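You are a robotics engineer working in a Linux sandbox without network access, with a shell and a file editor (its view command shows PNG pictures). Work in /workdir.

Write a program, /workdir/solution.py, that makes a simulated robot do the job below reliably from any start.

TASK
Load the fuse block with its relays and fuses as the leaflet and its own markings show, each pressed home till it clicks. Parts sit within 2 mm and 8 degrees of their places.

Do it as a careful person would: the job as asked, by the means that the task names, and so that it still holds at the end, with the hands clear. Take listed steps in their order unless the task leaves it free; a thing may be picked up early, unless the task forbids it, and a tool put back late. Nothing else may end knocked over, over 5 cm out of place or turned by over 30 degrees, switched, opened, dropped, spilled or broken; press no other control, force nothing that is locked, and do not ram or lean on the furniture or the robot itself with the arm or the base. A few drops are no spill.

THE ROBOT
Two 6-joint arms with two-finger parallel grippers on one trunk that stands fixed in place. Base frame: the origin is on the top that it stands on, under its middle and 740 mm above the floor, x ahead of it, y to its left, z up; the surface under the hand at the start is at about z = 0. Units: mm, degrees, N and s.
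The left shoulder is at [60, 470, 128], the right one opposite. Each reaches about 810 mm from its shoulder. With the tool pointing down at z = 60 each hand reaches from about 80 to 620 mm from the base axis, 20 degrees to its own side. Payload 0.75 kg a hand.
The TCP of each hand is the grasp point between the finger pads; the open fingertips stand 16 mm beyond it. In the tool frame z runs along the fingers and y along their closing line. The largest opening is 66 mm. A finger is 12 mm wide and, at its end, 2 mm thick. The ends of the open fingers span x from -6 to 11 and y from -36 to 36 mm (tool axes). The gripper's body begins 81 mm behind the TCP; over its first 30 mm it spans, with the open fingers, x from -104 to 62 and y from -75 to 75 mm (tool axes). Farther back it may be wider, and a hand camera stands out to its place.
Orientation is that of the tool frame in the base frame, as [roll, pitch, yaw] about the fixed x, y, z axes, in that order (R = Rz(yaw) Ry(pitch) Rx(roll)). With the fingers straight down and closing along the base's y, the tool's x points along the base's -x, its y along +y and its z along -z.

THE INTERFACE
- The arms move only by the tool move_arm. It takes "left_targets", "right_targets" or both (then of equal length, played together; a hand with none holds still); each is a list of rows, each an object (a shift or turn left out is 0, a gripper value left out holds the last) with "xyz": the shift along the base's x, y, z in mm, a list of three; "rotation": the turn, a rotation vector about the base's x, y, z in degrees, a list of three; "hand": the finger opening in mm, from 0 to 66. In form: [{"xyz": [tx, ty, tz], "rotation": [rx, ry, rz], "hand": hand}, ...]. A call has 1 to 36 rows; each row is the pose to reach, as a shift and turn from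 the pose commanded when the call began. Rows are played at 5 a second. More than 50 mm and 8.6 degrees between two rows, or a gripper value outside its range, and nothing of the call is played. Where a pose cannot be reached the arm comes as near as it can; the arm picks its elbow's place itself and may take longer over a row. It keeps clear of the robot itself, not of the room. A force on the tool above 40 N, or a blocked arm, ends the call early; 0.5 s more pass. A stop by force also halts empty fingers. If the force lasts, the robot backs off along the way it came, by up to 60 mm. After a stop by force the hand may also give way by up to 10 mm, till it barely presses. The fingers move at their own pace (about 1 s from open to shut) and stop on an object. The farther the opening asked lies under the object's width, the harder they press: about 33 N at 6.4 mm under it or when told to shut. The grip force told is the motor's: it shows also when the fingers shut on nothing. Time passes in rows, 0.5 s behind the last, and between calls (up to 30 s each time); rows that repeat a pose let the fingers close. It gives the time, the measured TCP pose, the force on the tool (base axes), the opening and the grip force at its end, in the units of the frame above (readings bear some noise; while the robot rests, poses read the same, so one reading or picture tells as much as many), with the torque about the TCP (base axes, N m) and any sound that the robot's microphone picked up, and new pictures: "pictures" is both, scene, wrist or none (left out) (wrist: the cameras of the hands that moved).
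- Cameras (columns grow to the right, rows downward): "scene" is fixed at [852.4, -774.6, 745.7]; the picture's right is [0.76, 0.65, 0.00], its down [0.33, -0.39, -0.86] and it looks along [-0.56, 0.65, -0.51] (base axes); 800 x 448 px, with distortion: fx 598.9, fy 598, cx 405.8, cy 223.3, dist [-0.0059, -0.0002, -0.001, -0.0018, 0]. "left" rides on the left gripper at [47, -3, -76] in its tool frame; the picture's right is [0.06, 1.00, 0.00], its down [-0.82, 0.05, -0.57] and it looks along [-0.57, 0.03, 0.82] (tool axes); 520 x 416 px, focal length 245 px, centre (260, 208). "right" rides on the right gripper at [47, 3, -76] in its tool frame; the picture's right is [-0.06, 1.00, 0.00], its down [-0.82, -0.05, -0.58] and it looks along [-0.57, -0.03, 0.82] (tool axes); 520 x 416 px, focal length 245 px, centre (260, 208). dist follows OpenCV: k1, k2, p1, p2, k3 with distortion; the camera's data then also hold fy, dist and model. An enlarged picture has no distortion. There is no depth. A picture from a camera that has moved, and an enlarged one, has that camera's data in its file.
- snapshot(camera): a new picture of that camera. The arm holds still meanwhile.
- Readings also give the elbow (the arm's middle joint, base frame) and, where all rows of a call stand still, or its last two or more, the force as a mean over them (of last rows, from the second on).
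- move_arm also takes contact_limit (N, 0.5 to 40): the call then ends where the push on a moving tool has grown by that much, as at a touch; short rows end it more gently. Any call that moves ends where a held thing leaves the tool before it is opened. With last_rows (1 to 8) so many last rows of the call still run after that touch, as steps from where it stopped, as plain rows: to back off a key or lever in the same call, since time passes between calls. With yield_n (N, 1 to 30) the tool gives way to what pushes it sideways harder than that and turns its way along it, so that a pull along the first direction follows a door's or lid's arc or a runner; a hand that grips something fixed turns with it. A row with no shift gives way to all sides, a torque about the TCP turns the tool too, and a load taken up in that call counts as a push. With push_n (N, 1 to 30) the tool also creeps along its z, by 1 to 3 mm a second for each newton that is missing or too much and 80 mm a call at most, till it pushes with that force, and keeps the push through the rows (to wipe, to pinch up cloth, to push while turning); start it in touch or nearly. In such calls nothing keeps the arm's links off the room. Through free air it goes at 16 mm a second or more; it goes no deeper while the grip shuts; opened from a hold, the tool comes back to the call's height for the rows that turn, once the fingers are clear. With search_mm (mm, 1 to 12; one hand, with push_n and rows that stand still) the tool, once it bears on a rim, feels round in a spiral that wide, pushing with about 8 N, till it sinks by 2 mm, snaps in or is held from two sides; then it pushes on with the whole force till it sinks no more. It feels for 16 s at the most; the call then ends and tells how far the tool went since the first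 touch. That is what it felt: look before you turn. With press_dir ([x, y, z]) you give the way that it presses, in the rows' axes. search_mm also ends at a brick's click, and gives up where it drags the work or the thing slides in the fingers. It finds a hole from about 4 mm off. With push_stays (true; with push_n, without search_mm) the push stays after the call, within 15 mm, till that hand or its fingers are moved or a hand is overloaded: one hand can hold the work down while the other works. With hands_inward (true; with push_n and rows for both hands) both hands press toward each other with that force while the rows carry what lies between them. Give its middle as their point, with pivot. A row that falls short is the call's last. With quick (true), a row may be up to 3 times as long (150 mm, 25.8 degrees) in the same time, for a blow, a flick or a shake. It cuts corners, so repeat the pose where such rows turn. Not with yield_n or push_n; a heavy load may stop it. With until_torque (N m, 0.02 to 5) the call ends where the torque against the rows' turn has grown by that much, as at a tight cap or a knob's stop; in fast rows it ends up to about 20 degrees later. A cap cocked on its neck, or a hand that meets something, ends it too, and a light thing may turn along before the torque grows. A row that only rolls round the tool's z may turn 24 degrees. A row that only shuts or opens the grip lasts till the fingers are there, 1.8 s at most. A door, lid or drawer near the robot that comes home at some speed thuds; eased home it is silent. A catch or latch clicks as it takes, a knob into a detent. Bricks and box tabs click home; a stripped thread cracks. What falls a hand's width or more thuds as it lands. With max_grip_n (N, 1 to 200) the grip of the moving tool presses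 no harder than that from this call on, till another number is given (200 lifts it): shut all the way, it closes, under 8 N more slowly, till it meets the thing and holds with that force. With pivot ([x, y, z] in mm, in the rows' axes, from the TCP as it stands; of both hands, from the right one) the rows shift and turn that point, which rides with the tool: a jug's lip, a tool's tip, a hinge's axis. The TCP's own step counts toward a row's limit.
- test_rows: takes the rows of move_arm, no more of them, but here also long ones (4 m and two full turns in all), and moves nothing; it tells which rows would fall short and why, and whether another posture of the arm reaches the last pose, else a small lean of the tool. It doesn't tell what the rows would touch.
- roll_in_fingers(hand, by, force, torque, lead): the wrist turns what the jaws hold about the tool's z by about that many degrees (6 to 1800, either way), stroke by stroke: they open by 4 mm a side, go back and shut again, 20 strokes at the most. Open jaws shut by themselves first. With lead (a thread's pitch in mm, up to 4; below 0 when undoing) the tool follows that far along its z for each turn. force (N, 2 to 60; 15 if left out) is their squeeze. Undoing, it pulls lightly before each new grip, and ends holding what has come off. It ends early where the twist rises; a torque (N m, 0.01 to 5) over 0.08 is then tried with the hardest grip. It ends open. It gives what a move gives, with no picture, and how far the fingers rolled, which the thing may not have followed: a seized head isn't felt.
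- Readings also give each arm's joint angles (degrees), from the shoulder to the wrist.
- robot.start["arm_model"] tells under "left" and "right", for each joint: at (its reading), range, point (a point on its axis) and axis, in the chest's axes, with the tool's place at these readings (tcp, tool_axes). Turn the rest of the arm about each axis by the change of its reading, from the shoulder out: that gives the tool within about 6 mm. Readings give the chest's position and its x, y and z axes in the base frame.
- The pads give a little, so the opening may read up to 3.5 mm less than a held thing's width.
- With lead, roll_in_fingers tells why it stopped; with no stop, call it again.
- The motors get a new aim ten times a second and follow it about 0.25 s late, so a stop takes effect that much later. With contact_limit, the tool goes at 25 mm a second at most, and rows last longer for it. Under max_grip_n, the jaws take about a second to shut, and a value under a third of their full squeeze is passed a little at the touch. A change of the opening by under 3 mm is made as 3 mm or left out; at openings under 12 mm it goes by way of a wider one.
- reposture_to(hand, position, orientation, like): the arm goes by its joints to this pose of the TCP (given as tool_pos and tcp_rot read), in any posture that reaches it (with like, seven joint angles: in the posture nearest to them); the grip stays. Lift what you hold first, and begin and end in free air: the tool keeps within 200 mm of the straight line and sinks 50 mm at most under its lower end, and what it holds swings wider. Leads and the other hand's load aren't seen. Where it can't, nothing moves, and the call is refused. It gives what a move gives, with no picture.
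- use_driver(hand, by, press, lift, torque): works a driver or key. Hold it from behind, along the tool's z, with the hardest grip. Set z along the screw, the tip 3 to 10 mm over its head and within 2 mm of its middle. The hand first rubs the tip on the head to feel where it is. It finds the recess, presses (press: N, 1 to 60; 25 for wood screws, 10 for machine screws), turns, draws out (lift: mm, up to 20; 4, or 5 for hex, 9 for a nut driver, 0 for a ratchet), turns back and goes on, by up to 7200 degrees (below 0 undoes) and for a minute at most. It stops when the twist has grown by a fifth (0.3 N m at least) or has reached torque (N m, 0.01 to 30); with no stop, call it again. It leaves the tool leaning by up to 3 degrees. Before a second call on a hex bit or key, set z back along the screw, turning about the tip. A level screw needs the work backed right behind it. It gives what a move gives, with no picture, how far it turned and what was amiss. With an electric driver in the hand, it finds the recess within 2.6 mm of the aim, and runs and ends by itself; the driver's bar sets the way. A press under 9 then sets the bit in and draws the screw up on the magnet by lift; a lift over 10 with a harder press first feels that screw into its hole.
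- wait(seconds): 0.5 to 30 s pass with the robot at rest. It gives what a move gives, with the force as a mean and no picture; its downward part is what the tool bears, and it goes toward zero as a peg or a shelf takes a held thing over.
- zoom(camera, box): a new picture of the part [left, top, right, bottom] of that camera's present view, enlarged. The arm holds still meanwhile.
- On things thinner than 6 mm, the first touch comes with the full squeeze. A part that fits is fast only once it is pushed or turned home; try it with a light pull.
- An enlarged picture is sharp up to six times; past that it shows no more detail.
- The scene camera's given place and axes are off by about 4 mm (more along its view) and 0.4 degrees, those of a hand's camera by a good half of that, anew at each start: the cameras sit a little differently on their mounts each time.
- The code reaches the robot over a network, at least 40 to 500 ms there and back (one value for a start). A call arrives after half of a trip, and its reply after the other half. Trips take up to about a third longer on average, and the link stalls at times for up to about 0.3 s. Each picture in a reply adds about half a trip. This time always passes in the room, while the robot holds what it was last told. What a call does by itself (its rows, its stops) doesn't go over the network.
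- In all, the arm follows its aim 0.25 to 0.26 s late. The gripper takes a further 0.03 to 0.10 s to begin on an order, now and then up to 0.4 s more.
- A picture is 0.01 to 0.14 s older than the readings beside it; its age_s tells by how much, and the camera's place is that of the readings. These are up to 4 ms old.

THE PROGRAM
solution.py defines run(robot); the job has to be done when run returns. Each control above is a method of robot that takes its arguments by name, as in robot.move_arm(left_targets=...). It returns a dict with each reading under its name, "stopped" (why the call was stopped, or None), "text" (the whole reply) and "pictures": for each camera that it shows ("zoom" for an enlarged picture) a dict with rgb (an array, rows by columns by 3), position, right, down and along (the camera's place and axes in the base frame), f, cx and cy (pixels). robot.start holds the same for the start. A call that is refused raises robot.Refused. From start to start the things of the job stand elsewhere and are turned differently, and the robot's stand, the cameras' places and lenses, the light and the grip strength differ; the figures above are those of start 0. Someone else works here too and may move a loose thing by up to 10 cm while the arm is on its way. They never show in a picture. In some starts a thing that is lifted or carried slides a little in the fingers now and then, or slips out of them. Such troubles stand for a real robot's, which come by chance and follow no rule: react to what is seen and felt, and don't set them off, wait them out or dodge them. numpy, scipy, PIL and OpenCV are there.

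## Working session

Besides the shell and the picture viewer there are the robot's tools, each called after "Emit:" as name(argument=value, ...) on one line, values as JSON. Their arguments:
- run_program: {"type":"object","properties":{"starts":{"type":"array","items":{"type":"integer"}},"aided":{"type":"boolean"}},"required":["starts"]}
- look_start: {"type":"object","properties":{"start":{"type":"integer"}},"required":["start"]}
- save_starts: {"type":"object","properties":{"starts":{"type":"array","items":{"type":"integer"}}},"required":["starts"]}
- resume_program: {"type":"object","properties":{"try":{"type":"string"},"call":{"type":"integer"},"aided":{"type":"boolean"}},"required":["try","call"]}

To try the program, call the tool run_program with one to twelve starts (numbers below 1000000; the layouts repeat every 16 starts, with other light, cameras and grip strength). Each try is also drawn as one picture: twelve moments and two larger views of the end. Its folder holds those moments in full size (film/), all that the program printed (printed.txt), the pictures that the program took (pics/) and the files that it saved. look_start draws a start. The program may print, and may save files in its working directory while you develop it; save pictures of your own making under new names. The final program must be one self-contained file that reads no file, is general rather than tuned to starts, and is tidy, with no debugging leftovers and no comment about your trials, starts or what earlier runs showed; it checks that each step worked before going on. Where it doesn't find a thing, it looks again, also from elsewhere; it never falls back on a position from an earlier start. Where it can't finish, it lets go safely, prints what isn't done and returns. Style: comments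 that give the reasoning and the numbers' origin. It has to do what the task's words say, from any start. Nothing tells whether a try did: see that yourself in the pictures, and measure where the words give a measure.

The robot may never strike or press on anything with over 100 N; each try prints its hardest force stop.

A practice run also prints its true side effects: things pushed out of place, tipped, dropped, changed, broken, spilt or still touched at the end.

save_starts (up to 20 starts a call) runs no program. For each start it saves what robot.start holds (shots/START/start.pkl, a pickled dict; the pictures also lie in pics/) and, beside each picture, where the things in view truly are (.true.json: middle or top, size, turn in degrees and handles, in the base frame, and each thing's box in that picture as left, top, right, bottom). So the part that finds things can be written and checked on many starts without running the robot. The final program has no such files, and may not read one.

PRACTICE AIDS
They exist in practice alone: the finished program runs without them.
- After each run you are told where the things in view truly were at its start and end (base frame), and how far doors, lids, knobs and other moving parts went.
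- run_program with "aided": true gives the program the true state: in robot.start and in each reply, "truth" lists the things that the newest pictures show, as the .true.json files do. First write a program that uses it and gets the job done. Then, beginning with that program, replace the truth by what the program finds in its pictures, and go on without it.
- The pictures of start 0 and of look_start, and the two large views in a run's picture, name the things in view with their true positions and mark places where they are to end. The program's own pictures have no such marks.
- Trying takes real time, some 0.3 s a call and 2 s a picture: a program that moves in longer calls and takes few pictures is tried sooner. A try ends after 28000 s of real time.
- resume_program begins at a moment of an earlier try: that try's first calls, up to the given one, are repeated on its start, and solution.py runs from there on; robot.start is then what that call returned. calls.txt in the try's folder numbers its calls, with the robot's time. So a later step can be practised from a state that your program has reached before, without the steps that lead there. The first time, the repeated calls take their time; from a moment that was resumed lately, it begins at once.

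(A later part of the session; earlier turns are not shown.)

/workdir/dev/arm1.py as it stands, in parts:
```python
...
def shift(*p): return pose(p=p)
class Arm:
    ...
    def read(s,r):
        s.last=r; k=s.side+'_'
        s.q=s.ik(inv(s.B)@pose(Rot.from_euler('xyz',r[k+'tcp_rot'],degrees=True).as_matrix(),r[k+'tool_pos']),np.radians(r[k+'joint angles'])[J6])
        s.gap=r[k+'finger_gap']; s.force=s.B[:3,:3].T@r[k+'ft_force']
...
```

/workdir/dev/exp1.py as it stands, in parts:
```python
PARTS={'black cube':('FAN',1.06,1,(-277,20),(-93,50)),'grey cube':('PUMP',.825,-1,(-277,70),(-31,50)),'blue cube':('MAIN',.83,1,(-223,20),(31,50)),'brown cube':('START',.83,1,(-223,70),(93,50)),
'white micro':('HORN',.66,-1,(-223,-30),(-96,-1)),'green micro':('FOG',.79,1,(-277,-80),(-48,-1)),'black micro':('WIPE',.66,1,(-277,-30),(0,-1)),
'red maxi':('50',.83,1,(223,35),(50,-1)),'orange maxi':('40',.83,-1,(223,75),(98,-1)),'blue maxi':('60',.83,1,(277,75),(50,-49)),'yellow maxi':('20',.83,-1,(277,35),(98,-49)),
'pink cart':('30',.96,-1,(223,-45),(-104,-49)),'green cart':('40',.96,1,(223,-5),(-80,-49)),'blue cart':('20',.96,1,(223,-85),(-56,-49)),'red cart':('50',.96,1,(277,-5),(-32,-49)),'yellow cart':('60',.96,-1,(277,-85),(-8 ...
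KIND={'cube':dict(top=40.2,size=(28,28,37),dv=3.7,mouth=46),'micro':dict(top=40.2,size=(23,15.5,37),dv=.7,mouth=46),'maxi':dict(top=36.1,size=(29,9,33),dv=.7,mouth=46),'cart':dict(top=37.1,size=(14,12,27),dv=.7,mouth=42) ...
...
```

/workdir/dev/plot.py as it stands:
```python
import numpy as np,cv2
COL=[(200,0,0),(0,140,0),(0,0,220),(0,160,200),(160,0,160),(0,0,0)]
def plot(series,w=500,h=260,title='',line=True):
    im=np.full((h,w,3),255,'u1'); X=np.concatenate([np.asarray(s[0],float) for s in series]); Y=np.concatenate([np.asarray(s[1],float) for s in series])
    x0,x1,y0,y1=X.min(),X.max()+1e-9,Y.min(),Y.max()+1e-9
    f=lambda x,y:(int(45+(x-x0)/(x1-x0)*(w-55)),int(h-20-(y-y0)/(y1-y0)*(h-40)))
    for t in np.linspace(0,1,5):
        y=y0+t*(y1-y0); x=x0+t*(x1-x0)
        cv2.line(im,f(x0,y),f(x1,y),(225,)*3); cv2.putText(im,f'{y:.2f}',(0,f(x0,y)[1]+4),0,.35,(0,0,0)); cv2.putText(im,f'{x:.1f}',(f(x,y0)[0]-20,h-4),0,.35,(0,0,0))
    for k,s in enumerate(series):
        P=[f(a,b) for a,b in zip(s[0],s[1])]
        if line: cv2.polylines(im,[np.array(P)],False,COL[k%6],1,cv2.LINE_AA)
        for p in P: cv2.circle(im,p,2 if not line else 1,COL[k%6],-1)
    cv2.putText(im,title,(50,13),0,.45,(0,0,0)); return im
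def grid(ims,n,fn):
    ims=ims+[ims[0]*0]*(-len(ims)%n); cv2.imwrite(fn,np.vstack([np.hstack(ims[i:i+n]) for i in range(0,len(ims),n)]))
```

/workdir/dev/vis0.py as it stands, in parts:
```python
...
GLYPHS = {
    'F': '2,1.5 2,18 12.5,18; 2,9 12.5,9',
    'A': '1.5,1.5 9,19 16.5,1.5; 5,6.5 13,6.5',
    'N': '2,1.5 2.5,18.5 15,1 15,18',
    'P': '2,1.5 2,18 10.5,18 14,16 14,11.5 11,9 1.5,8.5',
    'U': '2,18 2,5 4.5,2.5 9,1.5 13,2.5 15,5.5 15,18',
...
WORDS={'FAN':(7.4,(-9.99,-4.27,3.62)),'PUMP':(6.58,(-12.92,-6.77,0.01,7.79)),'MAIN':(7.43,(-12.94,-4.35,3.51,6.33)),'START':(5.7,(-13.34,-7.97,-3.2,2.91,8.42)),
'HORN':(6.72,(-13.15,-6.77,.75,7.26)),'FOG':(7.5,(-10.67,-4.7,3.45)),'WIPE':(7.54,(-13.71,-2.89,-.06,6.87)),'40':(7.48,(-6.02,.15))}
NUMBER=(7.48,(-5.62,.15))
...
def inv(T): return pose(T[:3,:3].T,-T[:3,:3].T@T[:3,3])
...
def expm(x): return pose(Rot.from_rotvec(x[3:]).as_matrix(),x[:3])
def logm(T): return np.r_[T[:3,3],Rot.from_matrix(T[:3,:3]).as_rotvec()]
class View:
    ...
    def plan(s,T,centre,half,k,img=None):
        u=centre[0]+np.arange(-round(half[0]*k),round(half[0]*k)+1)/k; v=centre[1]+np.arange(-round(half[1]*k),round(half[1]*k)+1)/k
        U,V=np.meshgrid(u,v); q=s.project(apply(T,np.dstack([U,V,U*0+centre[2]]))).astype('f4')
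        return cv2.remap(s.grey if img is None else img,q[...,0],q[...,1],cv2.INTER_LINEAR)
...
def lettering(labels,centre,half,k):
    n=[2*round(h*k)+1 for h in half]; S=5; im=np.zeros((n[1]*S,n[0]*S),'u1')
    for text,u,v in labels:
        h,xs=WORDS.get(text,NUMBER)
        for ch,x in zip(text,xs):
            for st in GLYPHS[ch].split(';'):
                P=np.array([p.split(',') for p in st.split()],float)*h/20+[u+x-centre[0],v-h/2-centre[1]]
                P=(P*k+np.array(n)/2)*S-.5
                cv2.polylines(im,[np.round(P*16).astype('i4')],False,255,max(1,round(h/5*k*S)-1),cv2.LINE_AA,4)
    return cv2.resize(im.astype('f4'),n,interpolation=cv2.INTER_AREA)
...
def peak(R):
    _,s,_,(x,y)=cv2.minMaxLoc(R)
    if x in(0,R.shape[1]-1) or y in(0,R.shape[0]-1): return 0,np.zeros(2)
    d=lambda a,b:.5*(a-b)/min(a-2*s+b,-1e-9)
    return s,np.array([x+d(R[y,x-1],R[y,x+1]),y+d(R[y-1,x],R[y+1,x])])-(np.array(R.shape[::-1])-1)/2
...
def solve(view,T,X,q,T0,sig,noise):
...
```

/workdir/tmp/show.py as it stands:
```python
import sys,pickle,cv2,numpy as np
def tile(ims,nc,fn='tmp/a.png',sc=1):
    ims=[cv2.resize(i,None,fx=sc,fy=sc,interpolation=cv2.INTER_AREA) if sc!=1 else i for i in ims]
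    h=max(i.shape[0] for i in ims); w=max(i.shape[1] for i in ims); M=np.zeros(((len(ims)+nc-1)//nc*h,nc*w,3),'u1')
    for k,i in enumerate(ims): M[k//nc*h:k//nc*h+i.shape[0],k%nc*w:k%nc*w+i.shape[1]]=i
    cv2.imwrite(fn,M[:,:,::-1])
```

View /workdir/tmp/b.png

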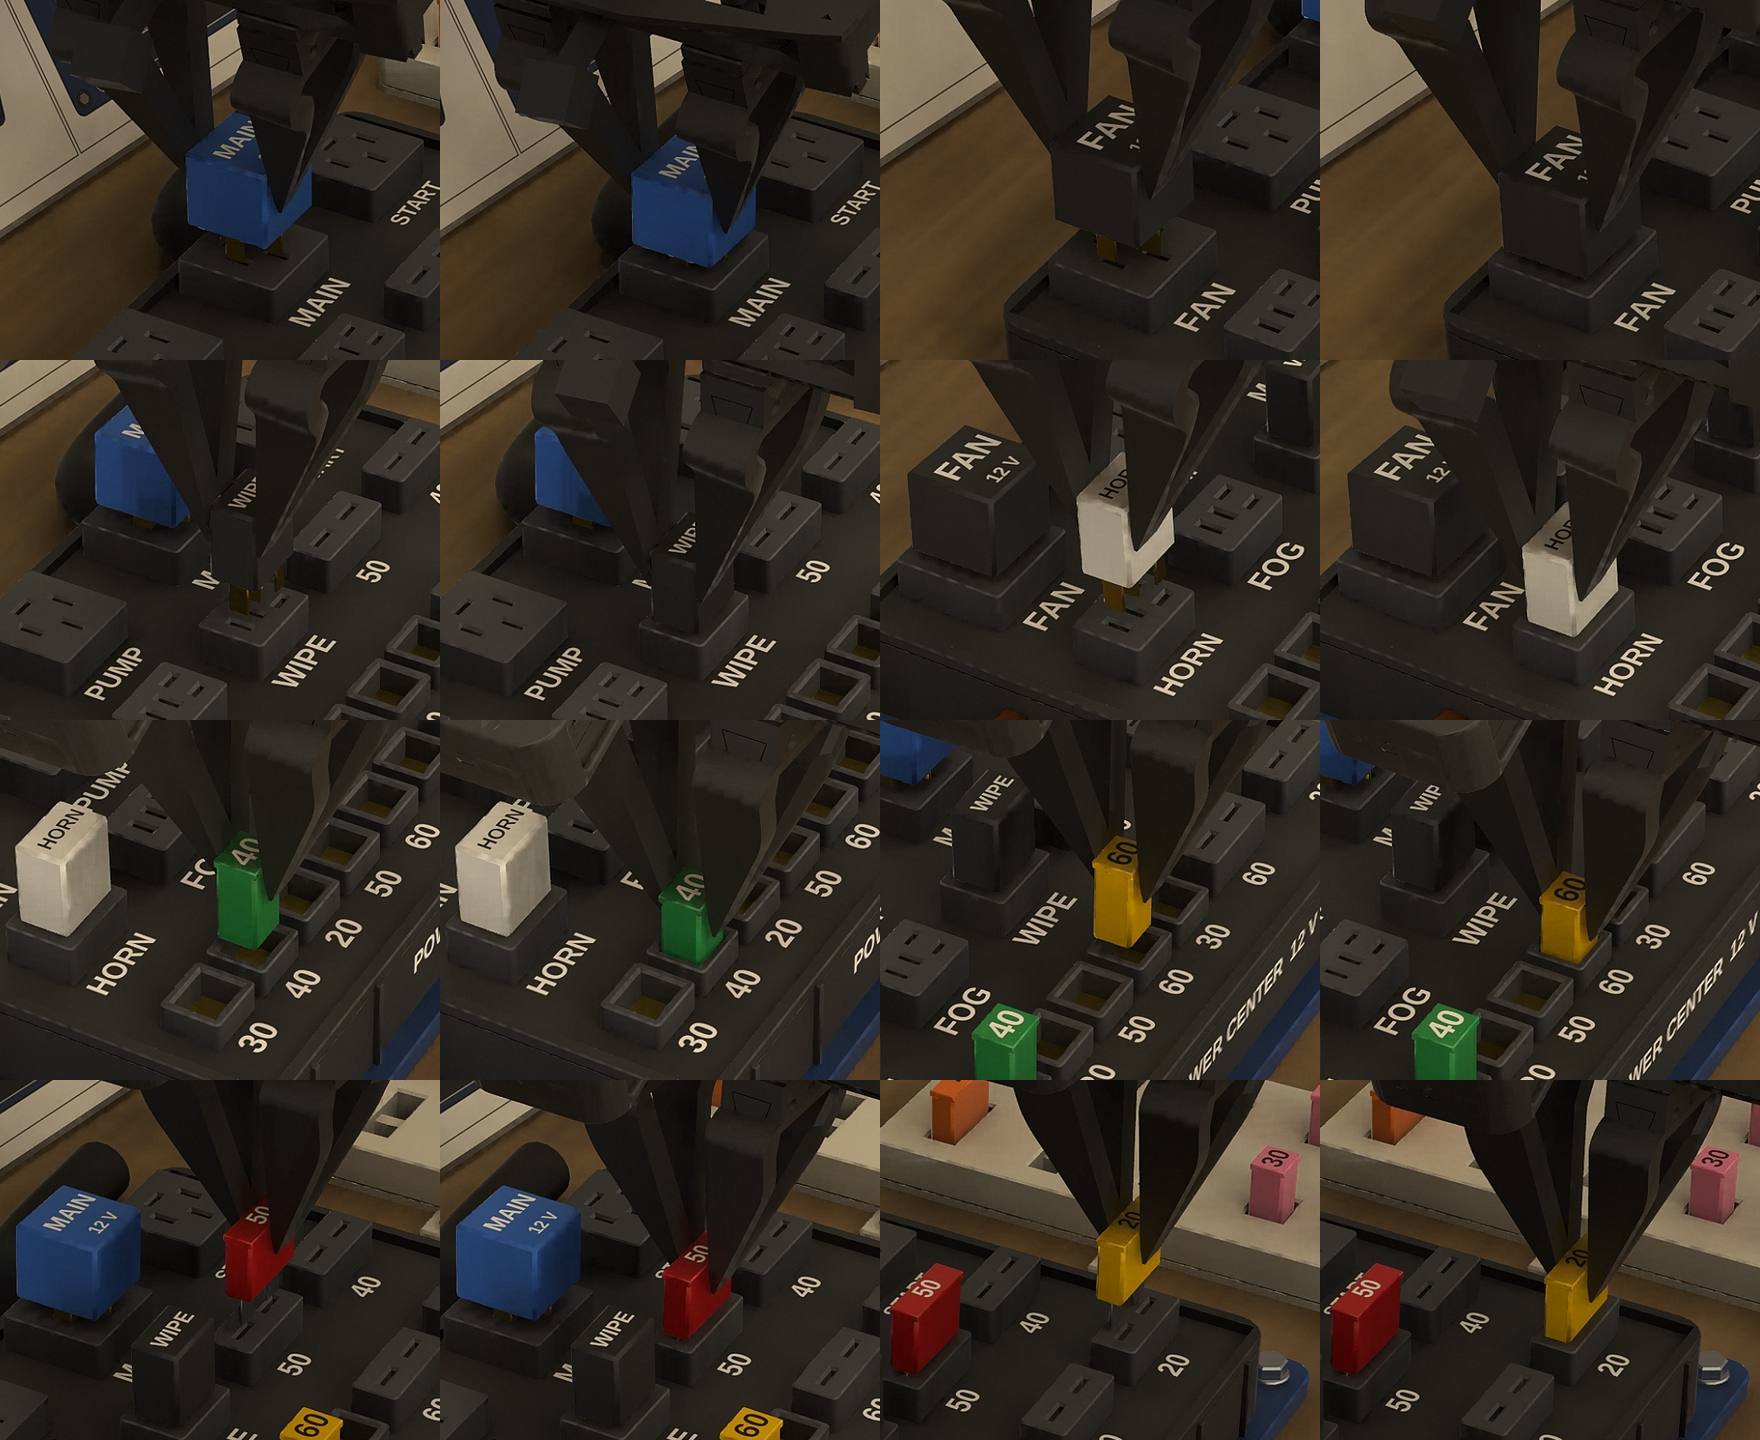

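View /workdir/tmp/a.png

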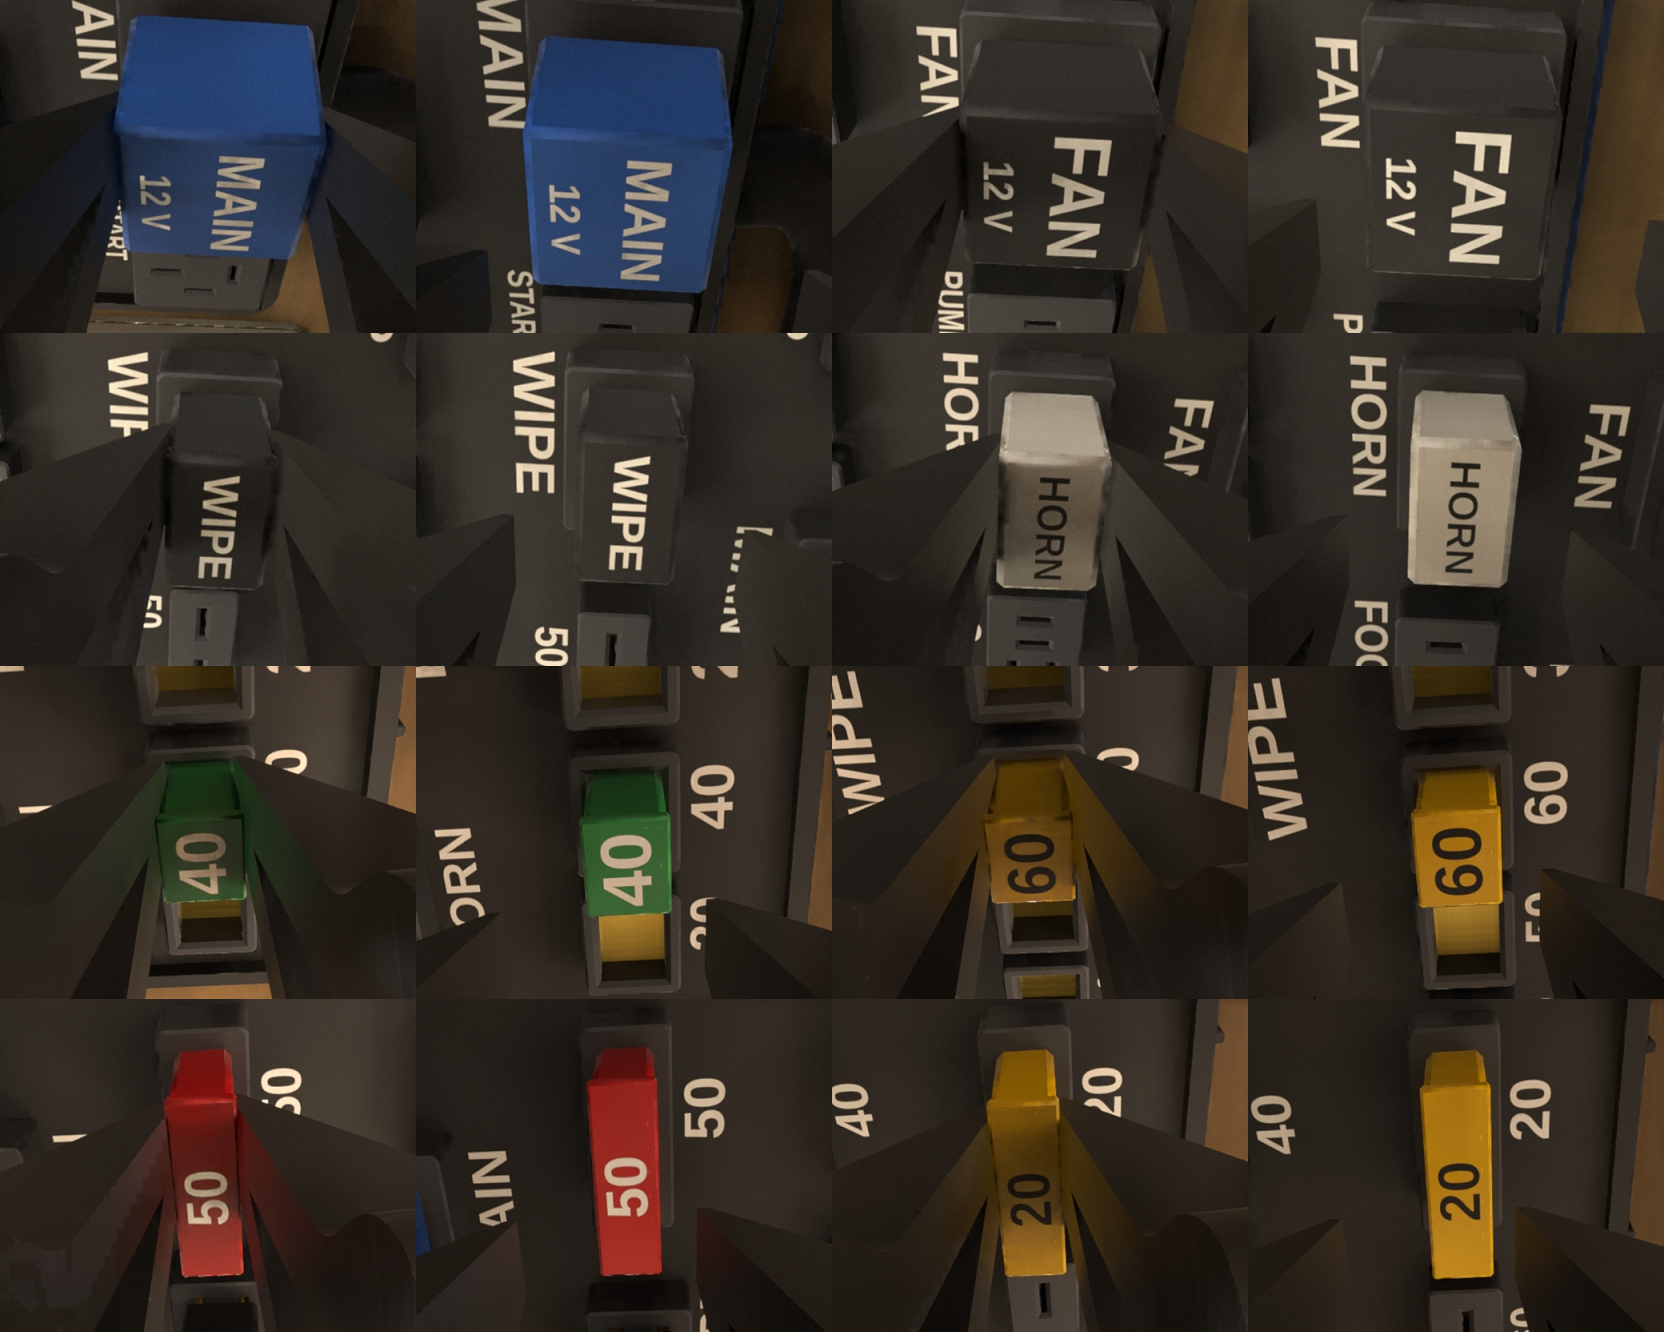

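```bash
cd /workdir && cat > tmp/pf.py <<'E'
import sys,pickle; sys.path[:0]=['dev','tmp']
exec(open('dev/vis0.py').read()); exec(open('dev/arm1.py').read()); exec(open('dev/exp1.py').read())
from show import tile
np.set_printoptions(precision=2,suppress=True,linewidth=200)
GLYPHS['1']='3,15 7.5,18 7.5,2; 2.5,1.7 12,1.7'; GLYPHS['V']='2,18.3 9,1.5 16,18.3'
WORDS['12 V']=(7.48,(-11.2,-5.3,0,3.9)); GLYPHS[' ']=''
def face(n,k,blur):
    t,sc=PARTS[n][:2]; kd=KIND[n.split()[1]]; h,xs=WORDS.get(t,NUMBER)
    half=np.round(np.array([-xs[0]*sc+.8,h/2*sc+1])*k)/k
    return np.array([0,kd['dv'],0]),half,cv2.GaussianBlur(lettering([(t,0,0)],(0,0),half/sc,k*sc),(0,0),blur*k)
def fit_label(V,T,n,sig,T0=None):
    T0=T if T0 is None else T0; k=6; pol=PARTS[n][2]
    c,half,tpl=face(n,k,.3)
    I=V.plan(T,c,half+5,k); s,d=peak(cv2.matchTemplate(I,pol*tpl,cv2.TM_CCOEFF_NORMED)); T=T@shift(*d/k,0)
    U,W=np.meshgrid(np.linspace(-half[0],half[0],tpl.shape[1]),np.linspace(-half[1],half[1],tpl.shape[0])); X=np.c_[U.ravel(),W.ravel(),0*U.ravel()]+c
    for blur in (.6,.6,.4,.4,.3,.3,.3,.3,.3,.3):
        tpl=face(n,k,blur)[2]/255; I=cv2.GaussianBlur(V.plan(T,c,half+2,k),(0,0),(blur-.05)*k)[2*k:-2*k,2*k:-2*k].ravel()
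        u,w=U.ravel()/half[0],W.ravel()/half[1]; P=np.c_[u*0+1,u,w,u*u]; Bs=np.c_[P,P*tpl.reshape(-1,1)]
        a=np.linalg.lstsq(Bs,I,rcond=None)[0]; gain=P@a[4:]; gw,gu=np.gradient(tpl,1/k)
        ray=X-inv(T)[:3,3]; g=np.c_[gu.ravel(),gw.ravel()]*gain[:,None]; g=np.c_[g,-(g*ray[:,:2]).sum(1)/ray[:,2]]
        J=np.c_[g,np.cross(X,g)]; J-=Bs@np.linalg.lstsq(Bs,J,rcond=None)[0]; r=Bs@a-I; sd=r.std()*4
        x0=logm(inv(T0)@T); H=J.T@J/sd**2+np.diag(1/sig**2); x=np.linalg.solve(H,J.T@r/sd**2-x0/sig**2); T=T@expm(x)
    return T,1-r.var()/I.var(),np.sqrt(np.diag(np.linalg.inv(H)))
if __name__=='__main__':
  L=pickle.load(open('runs/008_start4/log.pkl','rb')); ims=[]
  for e in L:
    if e['kind']!='pic' or 'name' not in e: continue
    V=View(e['p']); n=e['name']
    T=inv(e['mount'])@e['hold'] if 'hold' in e else inv(e['cam'])@shift(*e['at'])
    if e['tag']=='seated': T=T@shift(0,0,-9)
    T,s,sd=fit_label(V,T,n,np.array([5,5,5,.1,.1,.1])); W=e['cam']@T; Hd=e['mount']@T
    print(f"{n:12s}{e['tag']:7s}",round(s,2),'world',W[:3,3],np.degrees(logm(W)[3:]).round(1),'hand',Hd[:3,3],'sd',sd[:3],np.degrees(sd[3:]).round(1))
    if e['tag']=='part1': ims.append(V.plan(T,(0,0,0),(18,17),12,V.rgb)[::-1])
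  tile(ims,4)
E
sed -i "s/            for st in GLYPHS\[ch\].split(';'):/            for st in filter(None,GLYPHS[ch].split(';')):/" dev/vis0.py; python tmp/pf.py
```

```text
blue cube   part0   0.94 world [-223.     20.16   40.71] [ 0.4  0.6 -0.2] hand [46.24  7.24 67.08] sd [0.19 0.06 0.65] [0.8 0.9 0.1]
blue cube   part1   0.94 world [-223.79   21.02   40.59] [ 0.   0.  -0.4] hand [ 4.09  0.21 24.82] sd [0.37 0.04 0.48] [0.4 0.4 0.1]
blue cube   part2   0.94 world [-223.98   20.87   40.78] [ 0.4  0.  -0.2] hand [-2.25  1.72  1.12] sd [0.38 0.04 0.36] [0.3 0.3 0.1]
blue cube   part3   0.94 world [-223.86   19.8    40.63] [ 0.5 -0.1 -0.5] hand [-2.2   0.98  1.17] sd [0.39 0.04 0.36] [0.3 0.3 0.1]
blue cube   held    0.93 world [-221.2    22.37  124.64] [ 0.8 -0.5 -0.7] hand [-2.19  0.98  1.16] sd [0.4  0.04 0.38] [0.3 0.3 0.1]
blue cube   hover   0.93 world [30.53 50.02 84.46] [ 0.2  0.  -0.7] hand [-2.12  1.    0.96] sd [0.41 0.05 0.39] [0.3 0.3 0.1]
blue cube   in      0.94 world [31.61 49.08 77.16] [0.8 1.6 0.3] hand [-2.39  1.01  0.5 ] sd [0.41 0.04 0.34] [0.2 0.3 0.1]
blue cube   seated  0.94 world [31.51 49.2  78.5 ] [0.9 1.6 0. ] hand [ 8.26 -2.33 28.76] sd [0.39 0.03 0.5 ] [0.3 0.4 0.1]
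black cube  part0   0.95 world [-276.82   20.28   39.78] [4.1 1.7 0. ] hand [28.45  4.66 76.57] sd [0.07 0.01 0.45] [1.3 1.  0.1]
black cube  part1   0.95 world [-277.04   20.16   40.62] [1.4 0.9 0.2] hand [-2.11  2.92 23.09] sd [0.17 0.02 0.35] [0.5 0.4 0.1]
black cube  part2   0.95 world [-277.04   19.99   40.85] [1.  0.8 0.2] hand [ 0.76 -0.64  1.81] sd [0.16 0.02 0.28] [0.4 0.4 0.1]
black cube  part3   0.95 world [-277.14   21.3    40.61] [0.5 0.5 0.2] hand [0.06 1.16 1.33] sd [0.16 0.03 0.28] [0.4 0.3 0.1]
black cube  held    0.94 world [-273.41   22.77  122.38] [1.1 0.3 0.2] hand [0.08 1.16 1.32] sd [0.17 0.03 0.28] [0.4 0.4 0.1]
black cube  hover   0.94 world [-92.31  50.94  85.26] [ 0.8  3.6 -0.1] hand [-0.44  1.08  3.52] sd [0.2  0.03 0.29] [0.3 0.3 0.1]
black cube  in      0.94 world [-91.59  49.72  74.91] [0.9 3.1 0.1] hand [-0.36  1.09  2.83] sd [0.2  0.03 0.29] [0.3 0.3 0.1]
black cube  seated  0.95 world [-91.82  49.65  73.77] [0.8 2.8 0.1] hand [ 2.38 -2.18 33.2 ] sd [0.2  0.02 0.38] [0.4 0.4 0.1]
black micro part0   0.97 world [-276.97  -29.8    41.37] [-2.   0.1 -0.1] hand [25.94  0.88 65.38] sd [0.07 0.03 0.5 ] [1.7 1.5 0.1]
black micro part1   0.97 world [-277.    -29.81   40.73] [-0.5 -0.3 -0.1] hand [ 1.41  0.08 23.51] sd [0.2  0.02 0.46] [0.7 0.7 0.1]
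black micro part2   0.96 world [-277.08  -29.9    40.77] [-0.2 -0.2 -0. ] hand [-1.65  0.58  1.62] sd [0.22 0.02 0.37] [0.5 0.5 0.1]
black micro part3   0.96 world [-277.43  -29.42   40.63] [-0.5  0.2 -0.1] hand [-1.5   1.04  1.36] sd [0.24 0.03 0.39] [0.6 0.5 0.1]
black micro held    0.96 world [-271.28  -28.63  124.67] [-0.8 -1.1 -0.7] hand [-1.59  1.05  1.52] sd [0.23 0.03 0.39] [0.6 0.5 0.1]
black micro hover   0.96 world [-1.6  -1.43 89.34] [-0.4 -0.6  0.1] hand [-1.34  1.01  0.99] sd [0.23 0.03 0.39] [0.6 0.5 0.1]
black micro in      0.96 world [-1.77 -1.64 74.02] [ 0.1 -2.1 -0. ] hand [-1.42  1.03  0.87] sd [0.23 0.03 0.37] [0.5 0.5 0.1]
black micro seated  0.97 world [-1.6  -1.52 73.98] [-0.3 -2.9 -0.1] hand [ 3.51  1.24 29.47] sd [0.18 0.03 0.45] [0.7 0.7 0.1]
white micro part0   0.95 world [-222.74  -29.74   39.59] [12.9 -5.2  0.4] hand [24.41  0.89 72.54] sd [0.02 0.07 0.34] [1.9 1.5 0.3]
white micro part1   0.95 world [-221.82  -29.82   38.12] [ 1.1 -3.2  0.2] hand [-3.98 -1.72 26.16] sd [0.27 0.01 0.65] [1.  0.9 0.1]
white micro part2   0.93 world [-221.78  -30.03   38.33] [-0.4 -3.3 -0.2] hand [-1.05  0.27  3.35] sd [0.29 0.03 0.57] [0.9 0.8 0.2]
white micro part3   0.93 world [-222.29  -29.14   38.48] [-1.8 -3.1 -0.5] hand [-0.88  1.32  2.38] sd [0.31 0.06 0.6 ] [0.9 0.8 0.2]
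white micro held    0.92 world [-216.15  -30.08  120.79] [-2.  -3.9 -1.1] hand [-1.09  1.32  2.75] sd [0.32 0.06 0.64] [1.  0.9 0.2]
white micro hover   0.92 world [-96.55  -1.3   88.86] [-1.3 -4.1 -0.5] hand [-1.08  1.28  2.74] sd [0.34 0.06 0.68] [1.  0.9 0.2]
white micro in      0.93 world [-95.06  -1.15  71.11] [-0.6 -4.7 -0.3] hand [-1.29  1.23  2.84] sd [0.33 0.05 0.64] [1.  0.9 0.2]
white micro seated  0.95 world [-95.46  -1.08  71.29] [-0.6 -4.9 -0.2] hand [ 3.    1.77 29.75] sd [0.21 0.04 0.6 ] [1.1 0.9 0.1]
green cart  part0   0.95 world [222.99  -5.2   38.16] [ 0.5  1.7 -0.4] hand [25.95  0.13 64.85] sd [0.07 0.02 0.62] [2.9 2.9 0.3]
green cart  part1   0.95 world [223.34  -5.25  37.97] [-0.1 -0.1 -0.3] hand [-0.37 -2.4  23.11] sd [0.27 0.03 0.56] [0.9 0.9 0.3]
green cart  part2   0.94 world [223.47  -5.17  37.52] [ 0.2 -0.4 -0.4] hand [ 0.55 -0.18  1.45] sd [0.3  0.02 0.47] [0.7 0.8 0.3]
green cart  part3   0.94 world [223.14  -4.51  36.87] [0.4 0.2 0. ] hand [-0.18 -0.89  1.8 ] sd [0.29 0.02 0.47] [0.7 0.8 0.3]
green cart  held    0.94 world [220.73  -0.72 122.79] [ 1.4  0.3 -0.2] hand [-0.17 -0.86  1.82] sd [0.3  0.02 0.49] [0.7 0.8 0.3]
green cart  hover   0.94 world [-80.04 -48.55  73.29] [ 1.5 -0.8 -0.2] hand [ 0.05 -0.84  1.38] sd [0.35 0.02 0.55] [0.8 0.8 0.3]
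green cart  in      0.94 world [-79.95 -49.62  61.18] [0.9 0.2 0.1] hand [-0.27 -0.89  1.66] sd [0.34 0.02 0.53] [0.7 0.8 0.3]
green cart  seated  0.95 world [-79.97 -49.72  64.93] [ 0.3  1.  -0.2] hand [ 8.46  2.44 32.38] sd [0.21 0.02 0.55] [1.  1.1 0.3]
yellow cart part0   0.94 world [276.99 -85.26  38.44] [-5.   3.   0.5] hand [23.09 -2.1  66.38] sd [0.09 0.07 0.68] [2.3 2.2 0.3]
yellow cart part1   0.94 world [276.82 -85.16  37.17] [-1.7  2.5  0.5] hand [-0.1   0.42 24.5 ] sd [0.23 0.03 0.54] [1.  0.9 0.3]
yellow cart part2   0.92 world [277.03 -85.13  37.42] [-1.3  1.7  0.5] hand [-0.58 -0.02  1.18] sd [0.27 0.03 0.46] [0.8 0.8 0.3]
yellow cart part3   0.91 world [277.75 -84.29  38.36] [-1.7 -0.4  0.8] hand [ 0.13 -0.87  0.03] sd [0.36 0.05 0.57] [0.9 0.9 0.4]
yellow cart held    0.91 world [274.01 -81.72 123.7 ] [-0.4  0.5  0.9] hand [-0.07 -0.88  0.37] sd [0.35 0.05 0.57] [0.9 0.9 0.4]
yellow cart hover   0.92 world [ -8.9  -47.82  73.98] [-0.6  0.7  0.5] hand [-0.33 -0.87  0.72] sd [0.34 0.04 0.55] [0.9 0.9 0.4]
yellow cart in      0.92 world [ -7.67 -49.86  61.87] [-0.3 -0.2  0.1] hand [-0.15 -0.99 -0.22] sd [0.33 0.04 0.5 ] [0.8 0.7 0.4]
yellow cart seated  0.93 world [ -8.22 -49.83  61.11] [-2.   2.4  0.4] hand [ 6.36  1.5  29.76] sd [0.22 0.05 0.58] [1.1 1.  0.3]
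red maxi    part0   0.97 world [222.86  34.77  36.8 ] [-0.8  0.3 -0.3] hand [25.03 -2.28 64.22] sd [0.09 0.02 0.54] [1.9 1.7 0.2]
red maxi    part1   0.97 world [223.07  34.84  36.61] [-0.3 -0.7 -0.4] hand [-0.38 -0.1  22.38] sd [0.21 0.02 0.42] [0.7 0.7 0.2]
red maxi    part2   0.97 world [222.99  35.2   36.39] [-0.8  0.3 -0.2] hand [-0.19 -1.4   4.21] sd [0.21 0.02 0.36] [0.7 0.6 0.2]
red maxi    part3   0.97 world [222.65  34.19  36.17] [-1.3 -0.4 -0.3] hand [-0.57 -0.9   3.83] sd [0.21 0.03 0.35] [0.6 0.6 0.2]
red maxi    held    0.97 world [221.51  37.11 116.77] [ 0.   0.7 -0.2] hand [-0.66 -0.87  4.  ] sd [0.22 0.02 0.37] [0.6 0.6 0.3]
red maxi    hover   0.97 world [49.84 -1.78 83.27] [-1.2  0.1 -0.4] hand [-0.57 -0.86  3.84] sd [0.21 0.02 0.35] [0.6 0.6 0.2]
red maxi    in      0.97 world [49.66 -2.63 67.94] [ 0.8  1.1 -0. ] hand [-0.66 -0.97  3.76] sd [0.22 0.03 0.37] [0.6 0.6 0.3]
red maxi    seated  0.97 world [50.67 -2.07 70.13] [ 0.2  2.2 -0.2] hand [ 6.53  1.85 34.53] sd [0.16 0.02 0.43] [0.8 0.8 0.2]
yellow maxi part0   0.95 world [276.77  34.78  36.01] [ 0.3 -0.3 -0.2] hand [26.68 -0.39 59.21] sd [0.12 0.01 0.66] [2.4 2.2 0.3]
yellow maxi part1   0.95 world [276.69  34.84  35.87] [-0.2  0.3 -0.3] hand [-0.55 -1.73 24.22] sd [0.25 0.02 0.53] [1.  0.9 0.3]
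yellow maxi part2   0.94 world [276.99  35.02  36.11] [-0.1 -0.4 -0.2] hand [0.85 0.33 2.9 ] sd [0.28 0.02 0.47] [0.9 0.8 0.3]
yellow maxi part3   0.89 world [278.25  35.05  37.82] [ 0.5 -3.3 -0.2] hand [ 1.5  -0.78  0.4 ] sd [0.52 0.04 0.76] [1.3 1.2 0.6]
yellow maxi held    0.9 world [275.8   36.2  124.13] [ 1.8 -3.1  0.3] hand [ 1.47 -0.75  0.48] sd [0.48 0.03 0.72] [1.2 1.1 0.6]
yellow maxi hover   0.93 world [ 98.21 -46.58  82.9 ] [ 1.9 -2.  -0.5] hand [ 1.05 -0.76  1.19] sd [0.42 0.02 0.64] [1.1 1.  0.5]
yellow maxi in      0.93 world [ 98.71 -49.68  71.5 ] [ 0.3 -3.5 -0. ] hand [ 1.1  -0.83  0.62] sd [0.46 0.03 0.64] [1.1 1.  0.5]
yellow maxi seated  0.95 world [ 97.58 -49.76  69.55] [-0.2 -0.5 -0.1] hand [ 6.95  3.58 30.91] sd [0.24 0.01 0.56] [1.1 1.  0.3]
```

View /workdir/tmp/a.png

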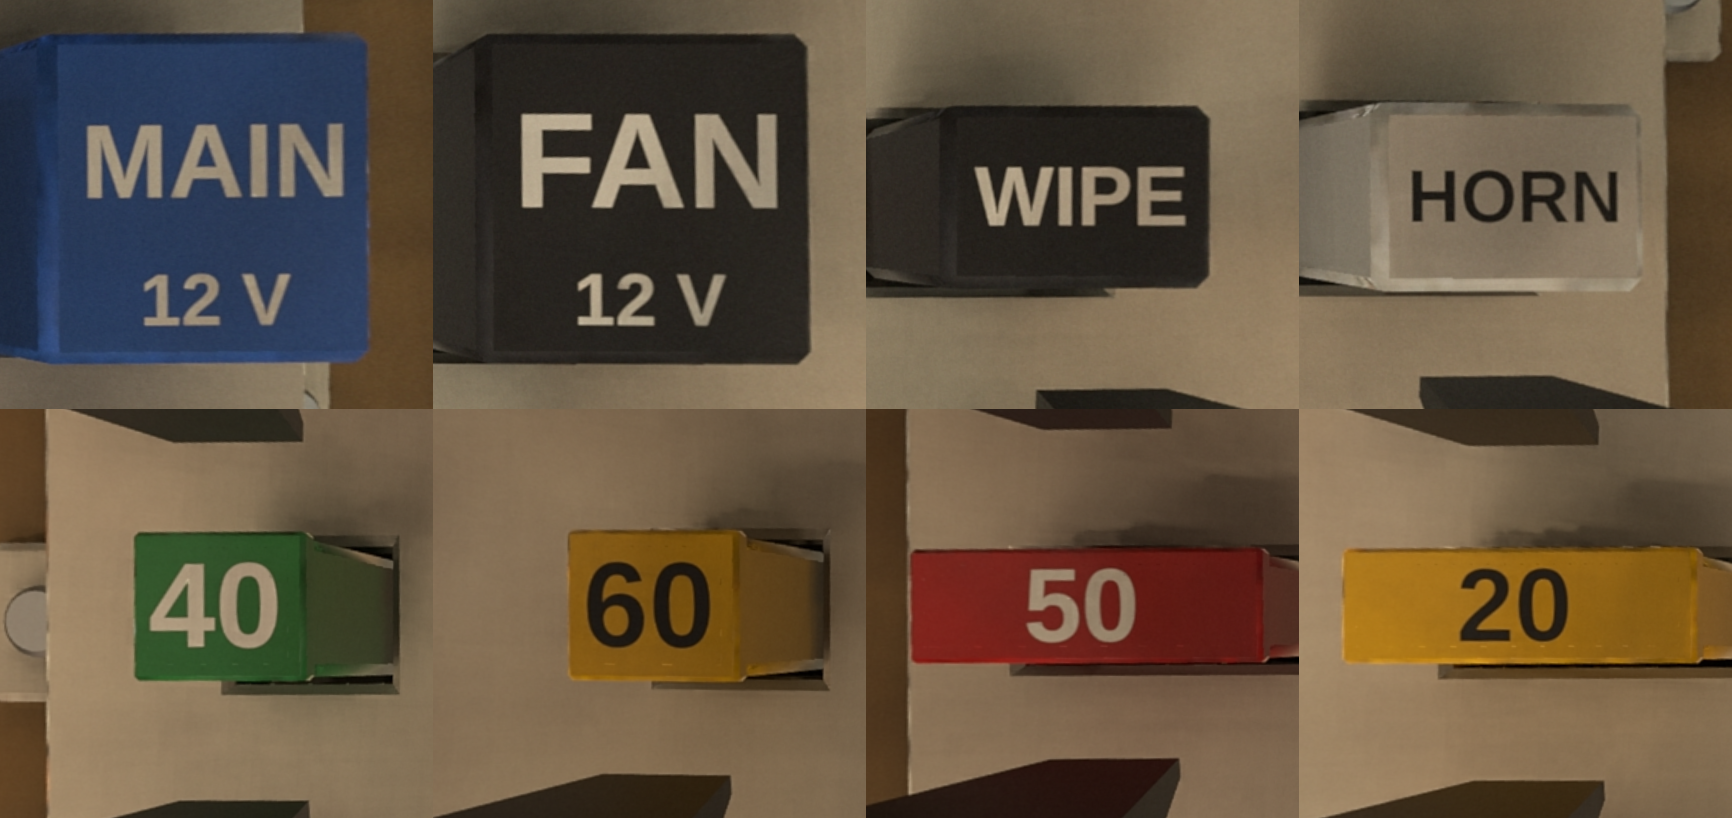

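```bash
cd /workdir && cat > tmp/an4.py <<'E'
exec(open('tmp/pf.py').read().split("if __name__")[0])
from plot import *
L=pickle.load(open('runs/008_start4/log.pkl','rb')); D=np.degrees
for i,e in enumerate(L):
    if e['kind']=='move' and e['tag']=='push':
        k=e['side']+'_'; print(e['side'])
        for f in [x for x in L[i-4:i+8] if x['kind']=='move']: print('  ',f['tag'],f['r']['t'],f['tool'][:3,3],f['r'][k+'ft_force'],f['r'][k+'moment'],f['r'][k+'finger_gap'],D(f['q']-f['q0']))
for side in ('left','right'):
    M=[e for e in L if e['kind']=='move' and 'want' in e and e['side']==side]
    print(side)
    for e in M[4:24]: print(e['way'],D(e['q']-e['q0']),D(e['q']-e['want']))
E
python tmp/an4.py | cut -c1-170 | sed -n '1,6p;25,30p;37,200p'
```

```text
left
    49.1 [27.69 48.22 84.18] [1.3, -2.0, 0.4] [0.1, 0.04, -0.03] 26.9 [ 0.11  0.11  0.02 -0.13 -0.07  0.05]
   push 64.2 [29.07 48.02 76.73] [0.5, 0.7, -1.5] [-0.12, -0.13, 0.03] 26.9 [ 0.17 -1.15  4.   -0.01 -5.    0.15]
    67.0 [29.01 48.19 78.  ] [-0.1, -2.4, -12.6] [-0.29, -0.12, 0.02] 26.9 [-0.04  0.01 -0.25  0.07  0.37 -0.06]
    69.5 [28.99 48.09 78.2 ] [-0.4, 1.3, -0.5] [-0.04, -0.04, 0.0] 41.7 [ 0.01 -0.02 -0.01 -0.    0.02  0.01]
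    71.4 [ 30.97  50.96 108.06] [-0.2, -2.0, -0.3] [0.08, -0.01, -0.02] 41.7 [-0.14 -0.86 -4.19 -0.45  4.52  0.59]
right
    237.6 [-80.01 -49.54  74.54] [0.6, 0.5, 2.6] [-0.14, 0.01, -0.01] 10.9 [ 0.09  0.14 -0.1   0.1  -0.01  0.06]
   push 244.9 [-79.96 -50.46  62.66] [-0.5, 0.8, 0.0] [0.12, -0.05, -0.03] 10.9 [ 0.02 -0.41  3.11  0.25 -4.1  -0.12]
    247.7 [-79.82 -50.47  65.95] [-0.4, -7.8, -7.7] [-0.04, -0.03, 0.0] 10.9 [ 0.12  0.01 -0.64 -0.31  0.86  0.23]
    249.4 [-82.22 -49.68  68.71] [0.8, -1.5, -0.9] [0.0, 0.03, 0.0] 25.7 [-0.02 -0.   -0.54  0.05  0.03 -0.03]
    251.2 [-86.81 -47.68  97.42] [0.8, 0.5, -2.2] [0.09, -0.01, -0.01] 25.7 [ 0.05 -1.05 -3.83 -0.29  3.97  0.21]
right
    324.8 [50.9  -2.79 87.05] [-0.2, 0.4, 1.7] [-0.12, 0.07, 0.03] 7.8 [ 0.19 -0.44  0.81 -0.02 -1.18  0.3 ]
   push 339.1 [50.7  -1.86 72.73] [-0.2, 2.1, 7.3] [-0.07, 0.06, 0.0] 7.8 [-0.04 -0.18  3.3  -0.05 -5.31 -0.12]
    342.1 [50.39 -3.9  72.21] [1.0, 1.2, -17.2] [0.22, -0.08, -0.01] 7.8 [ 0.12  0.02 -0.14 -0.22  0.25  0.23]
    344.0 [49.51 -3.71 72.99] [-0.6, -1.1, -2.2] [0.06, -0.05, 0.01] 23.0 [-0.01 -0.02 -0.13  0.11 -0.02 -0.06]
    345.8 [ 45.38  -1.63 103.76] [-0.1, -1.5, -2.3] [0.06, 0.0, 0.0] 23.0 [ 0.32 -2.1  -3.27 -0.54  4.32  0.32]
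right
    373.4 [ 96.7  -47.42  83.83] [-0.4, 0.5, 1.4] [-0.13, 0.01, 0.0] 7.8 [-0.43  0.19  0.23  0.27 -0.63 -0.37]
   push 381.4 [ 97.38 -50.3   71.25] [-0.2, 1.1, 2.5] [0.08, -0.09, 0.03] 7.8 [ 0.49  0.49  2.18 -0.05 -3.49  0.66]
    384.2 [ 97.72 -50.32  72.83] [-0.8, -0.2, -12.4] [0.15, -0.07, 0.03] 7.8 [-0.02 -0.02 -0.13 -0.05  0.25 -0.09]
    385.9 [ 96.62 -48.75  74.11] [-1.3, -0.6, -1.2] [0.09, -0.01, -0.03] 23.0 [-0.01  0.03 -0.33 -0.27  0.07  0.14]
    387.7 [ 91.99 -46.59 101.92] [0.5, 1.5, -2.0] [0.08, -0.02, -0.01] 23.0 [ 0.02 -2.21 -3.26 -0.05  4.57 -0.16]
left
[ 1.  1.  1.  1. -1. -1.] [-11.42 -41.93  60.2    8.39 -33.53 -15.68] [ 0.28 -1.94 -0.62  0.67  1.62  0.22]
[ 1.  1.  1.  1. -1. -1.] [-2.92  1.72  9.33  1.19 -9.49 -4.81] [-0.12 -0.36  0.01 -0.21  0.27  0.1 ]
[ 1.  1.  1.  1. -1. -1.] [ 0.16  3.14  2.17  1.43 -5.17 -1.5 ] [-0.   -0.13  0.33  0.22 -0.18 -0.16]
[-1. -1. -1. -1.  1.  1.] [-0.26 -8.83 -8.99 -2.85 17.24  3.39] [-0.11 -0.11 -0.5   0.    0.18 -0.31]
[ 1.  1.  1.  1. -1. -1.] [  8.6   49.07 -63.44  -3.09  14.05  11.41] [-0.25  0.65  0.05  0.2  -0.3  -0.33]
[ 1.  1.  1.  1. -1. -1.] [ 0.54  0.18 -0.06 -0.1  -0.26  0.65] [ 0.2   0.67 -0.38 -0.29  0.06  0.46]
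[ 1.  1.  1.  1. -1. -1.] [-0.24 -0.37  0.17  0.35 -0.   -0.34] [-0.04  0.34 -0.24  0.1   0.04 -0.12]
[ 1.  1.  1.  1. -1. -1.] [ 0.11  0.11  0.02 -0.13 -0.07  0.05] [ 0.11  0.45 -0.12 -0.06  0.08  0.12]
[-1. -1. -1. -1.  1.  1.] [-0.14 -0.86 -4.19 -0.45  4.52  0.59] [-0.15 -0.04 -1.74 -0.27  1.29  0.25]
[-1.  1.  1. -1. -1.  1.] [ -6.67 -43.25  60.2   -3.8   -1.02  -6.43] [ 0.2  -1.64 -1.04  0.39  1.6  -0.14]
[-1.  1.  1. -1. -1.  1.] [ -2.04   1.24  10.12  -0.92 -10.06  -1.69] [ 0.08 -0.23  0.35 -0.14  0.2  -0.07]
[-1.  1.  1. -1. -1.  1.] [-0.53  3.01  1.47  0.28 -5.02 -0.57] [-0.22 -0.02 -0.09  0.3  -0.07 -0.42]
[ 1. -1. -1.  1.  1. -1.] [ 0.47 -7.96 -9.31 -0.51 17.    0.68] [ 0.06  0.46 -0.78 -0.07  0.05  0.19]
[ 1.  1.  1.  1. -1. -1.] [  5.72  33.98 -38.43   0.57   4.52   5.71] [-0.38 -0.14  1.25 -0.29 -1.06  0.09]
[ 1.  1.  1.  1. -1. -1.] [ 0.49  0.86 -0.86  0.54  0.3  -0.34] [ 0.11  0.5  -0.04  0.24 -0.1  -0.25]
[ 1.  1.  1.  1. -1. -1.] [-0.12 -0.54  0.36 -0.23 -0.34  0.23] [ 0.08  0.3  -0.39 -0.11  0.37 -0.03]
[ 1.  1.  1.  1. -1. -1.] [-0.07 -0.41  0.55  0.24 -0.49 -0.14] [ 0.04  0.1   0.04  0.12 -0.11  0.17]
[-1. -1. -1. -1.  1.  1.] [-0.28 -1.94 -2.97 -0.07  3.92  0.07] [-0.28 -0.69 -0.96 -0.05  0.74  0.03]
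[-1.  1.  1. -1. -1.  1.] [  5.55 -30.44  41.18  -1.31  -8.71   5.53] [ 0.27 -1.07  0.3  -0.42  0.06  0.27]
[-1.  1.  1. -1. -1.  1.] [-1.94  0.45  8.85  0.55 -8.84 -1.89] [-0.26  0.14 -0.17  0.16 -0.   -0.23]
right
[-1.  1.  1.  1. -1. -1.] [-16.49 -25.31  33.58   0.33  -8.66 -16.77] [-0.15 -0.63 -0.57  0.52  0.96 -0.25]
[-1.  1.  1.  1. -1. -1.] [-3.43  0.56  8.74 -0.25 -9.66 -3.56] [ 0.49 -0.43  0.52 -0.22 -0.12  0.45]
[-1.  1.  1.  1. -1. -1.] [-0.46  3.5   1.41  0.46 -4.75 -0.63] [-0.16 -0.1   0.16  0.39 -0.2  -0.36]
[ 1. -1. -1. -1.  1.  1.] [ 0.09 -8.95 -9.72 -0.49 18.01  0.52] [-0.01 -0.09 -1.04 -0.19  0.5   0.2 ]
[-1.  1.  1.  1. -1. -1.] [ 30.64  46.07 -52.22  -0.03   7.51  30.44] [-0.26  0.19  1.39 -0.07 -0.92 -0.43]
[-1.  1.  1.  1. -1. -1.] [ 0.43  0.66 -0.93 -0.03 -0.06  0.94] [ 0.17  0.4   0.1  -0.05 -0.13  0.43]
[-1.  1.  1.  1. -1. -1.] [-0.24 -0.46 -0.13 -0.03  0.38 -0.62] [-0.09 -0.08  0.01 -0.09  0.19 -0.25]
[-1.  1.  1.  1. -1. -1.] [ 0.09  0.14 -0.1   0.1  -0.01  0.06] [-0.01  0.1  -0.12  0.06  0.17 -0.15]
[ 1. -1. -1. -1.  1.  1.] [ 0.05 -1.05 -3.83 -0.29  3.97  0.21] [ 0.06  0.02 -1.72 -0.3   0.8   0.21]
[-1.  1.  1.  1. -1. -1.] [-22.46 -60.19  71.34   1.22  -8.8  -22.9 ] [-0.5  -1.63 -0.71  0.88  2.21 -0.74]
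[-1.  1.  1.  1. -1. -1.] [-3.99  1.78  8.21 -1.02 -9.82 -3.93] [-0.   -0.29  0.02  0.21  0.24 -0.38]
[-1.  1.  1.  1. -1. -1.] [-0.09  3.73  2.84 -0.03 -6.64  0.53] [-0.26 -0.13  0.22  0.12 -0.32 -0.15]
[ 1. -1. -1. -1.  1.  1.] [  0.73 -10.44 -11.66  -0.62  21.05   0.66] [ 0.62 -0.4  -0.74 -0.47  0.01  0.78]
[-1.  1.  1.  1. -1. -1.] [ 22.27  53.7  -46.94   0.89  -4.65  21.84] [-0.43  0.49  0.79  0.34 -0.29 -0.87]
[-1.  1.  1.  1. -1. -1.] [ 0.83  0.43 -0.28 -0.62 -1.01  1.48] [ 0.28  0.58  0.12 -0.23 -0.35  0.44]
[-1.  1.  1.  1. -1. -1.] [-0.12 -0.28 -0.85  0.31  1.23 -0.34] [ 0.13  0.2  -0.56  0.15  0.67  0.1 ]
[-1.  1.  1.  1. -1. -1.] [-0.17 -0.14  0.37 -0.15 -0.7  -0.21] [-0.04  0.13 -0.26  0.02  0.03 -0.11]
[ 1. -1. -1. -1.  1.  1.] [-0.02 -1.52 -3.53  0.03  4.32 -0.02] [-0.01  0.01 -1.75  0.01  1.01  0.06]
[-1.  1.  1.  1. -1. -1.] [-30.71 -22.16  27.44   2.36  -2.93 -32.41] [-0.65 -0.7   0.1   1.15  0.55 -1.22]
[-1.  1.  1.  1. -1. -1.] [-2.88  1.89  7.33 -1.48 -9.25 -2.43] [ 0.24  0.07  0.38 -0.39 -0.48  0.13]
```

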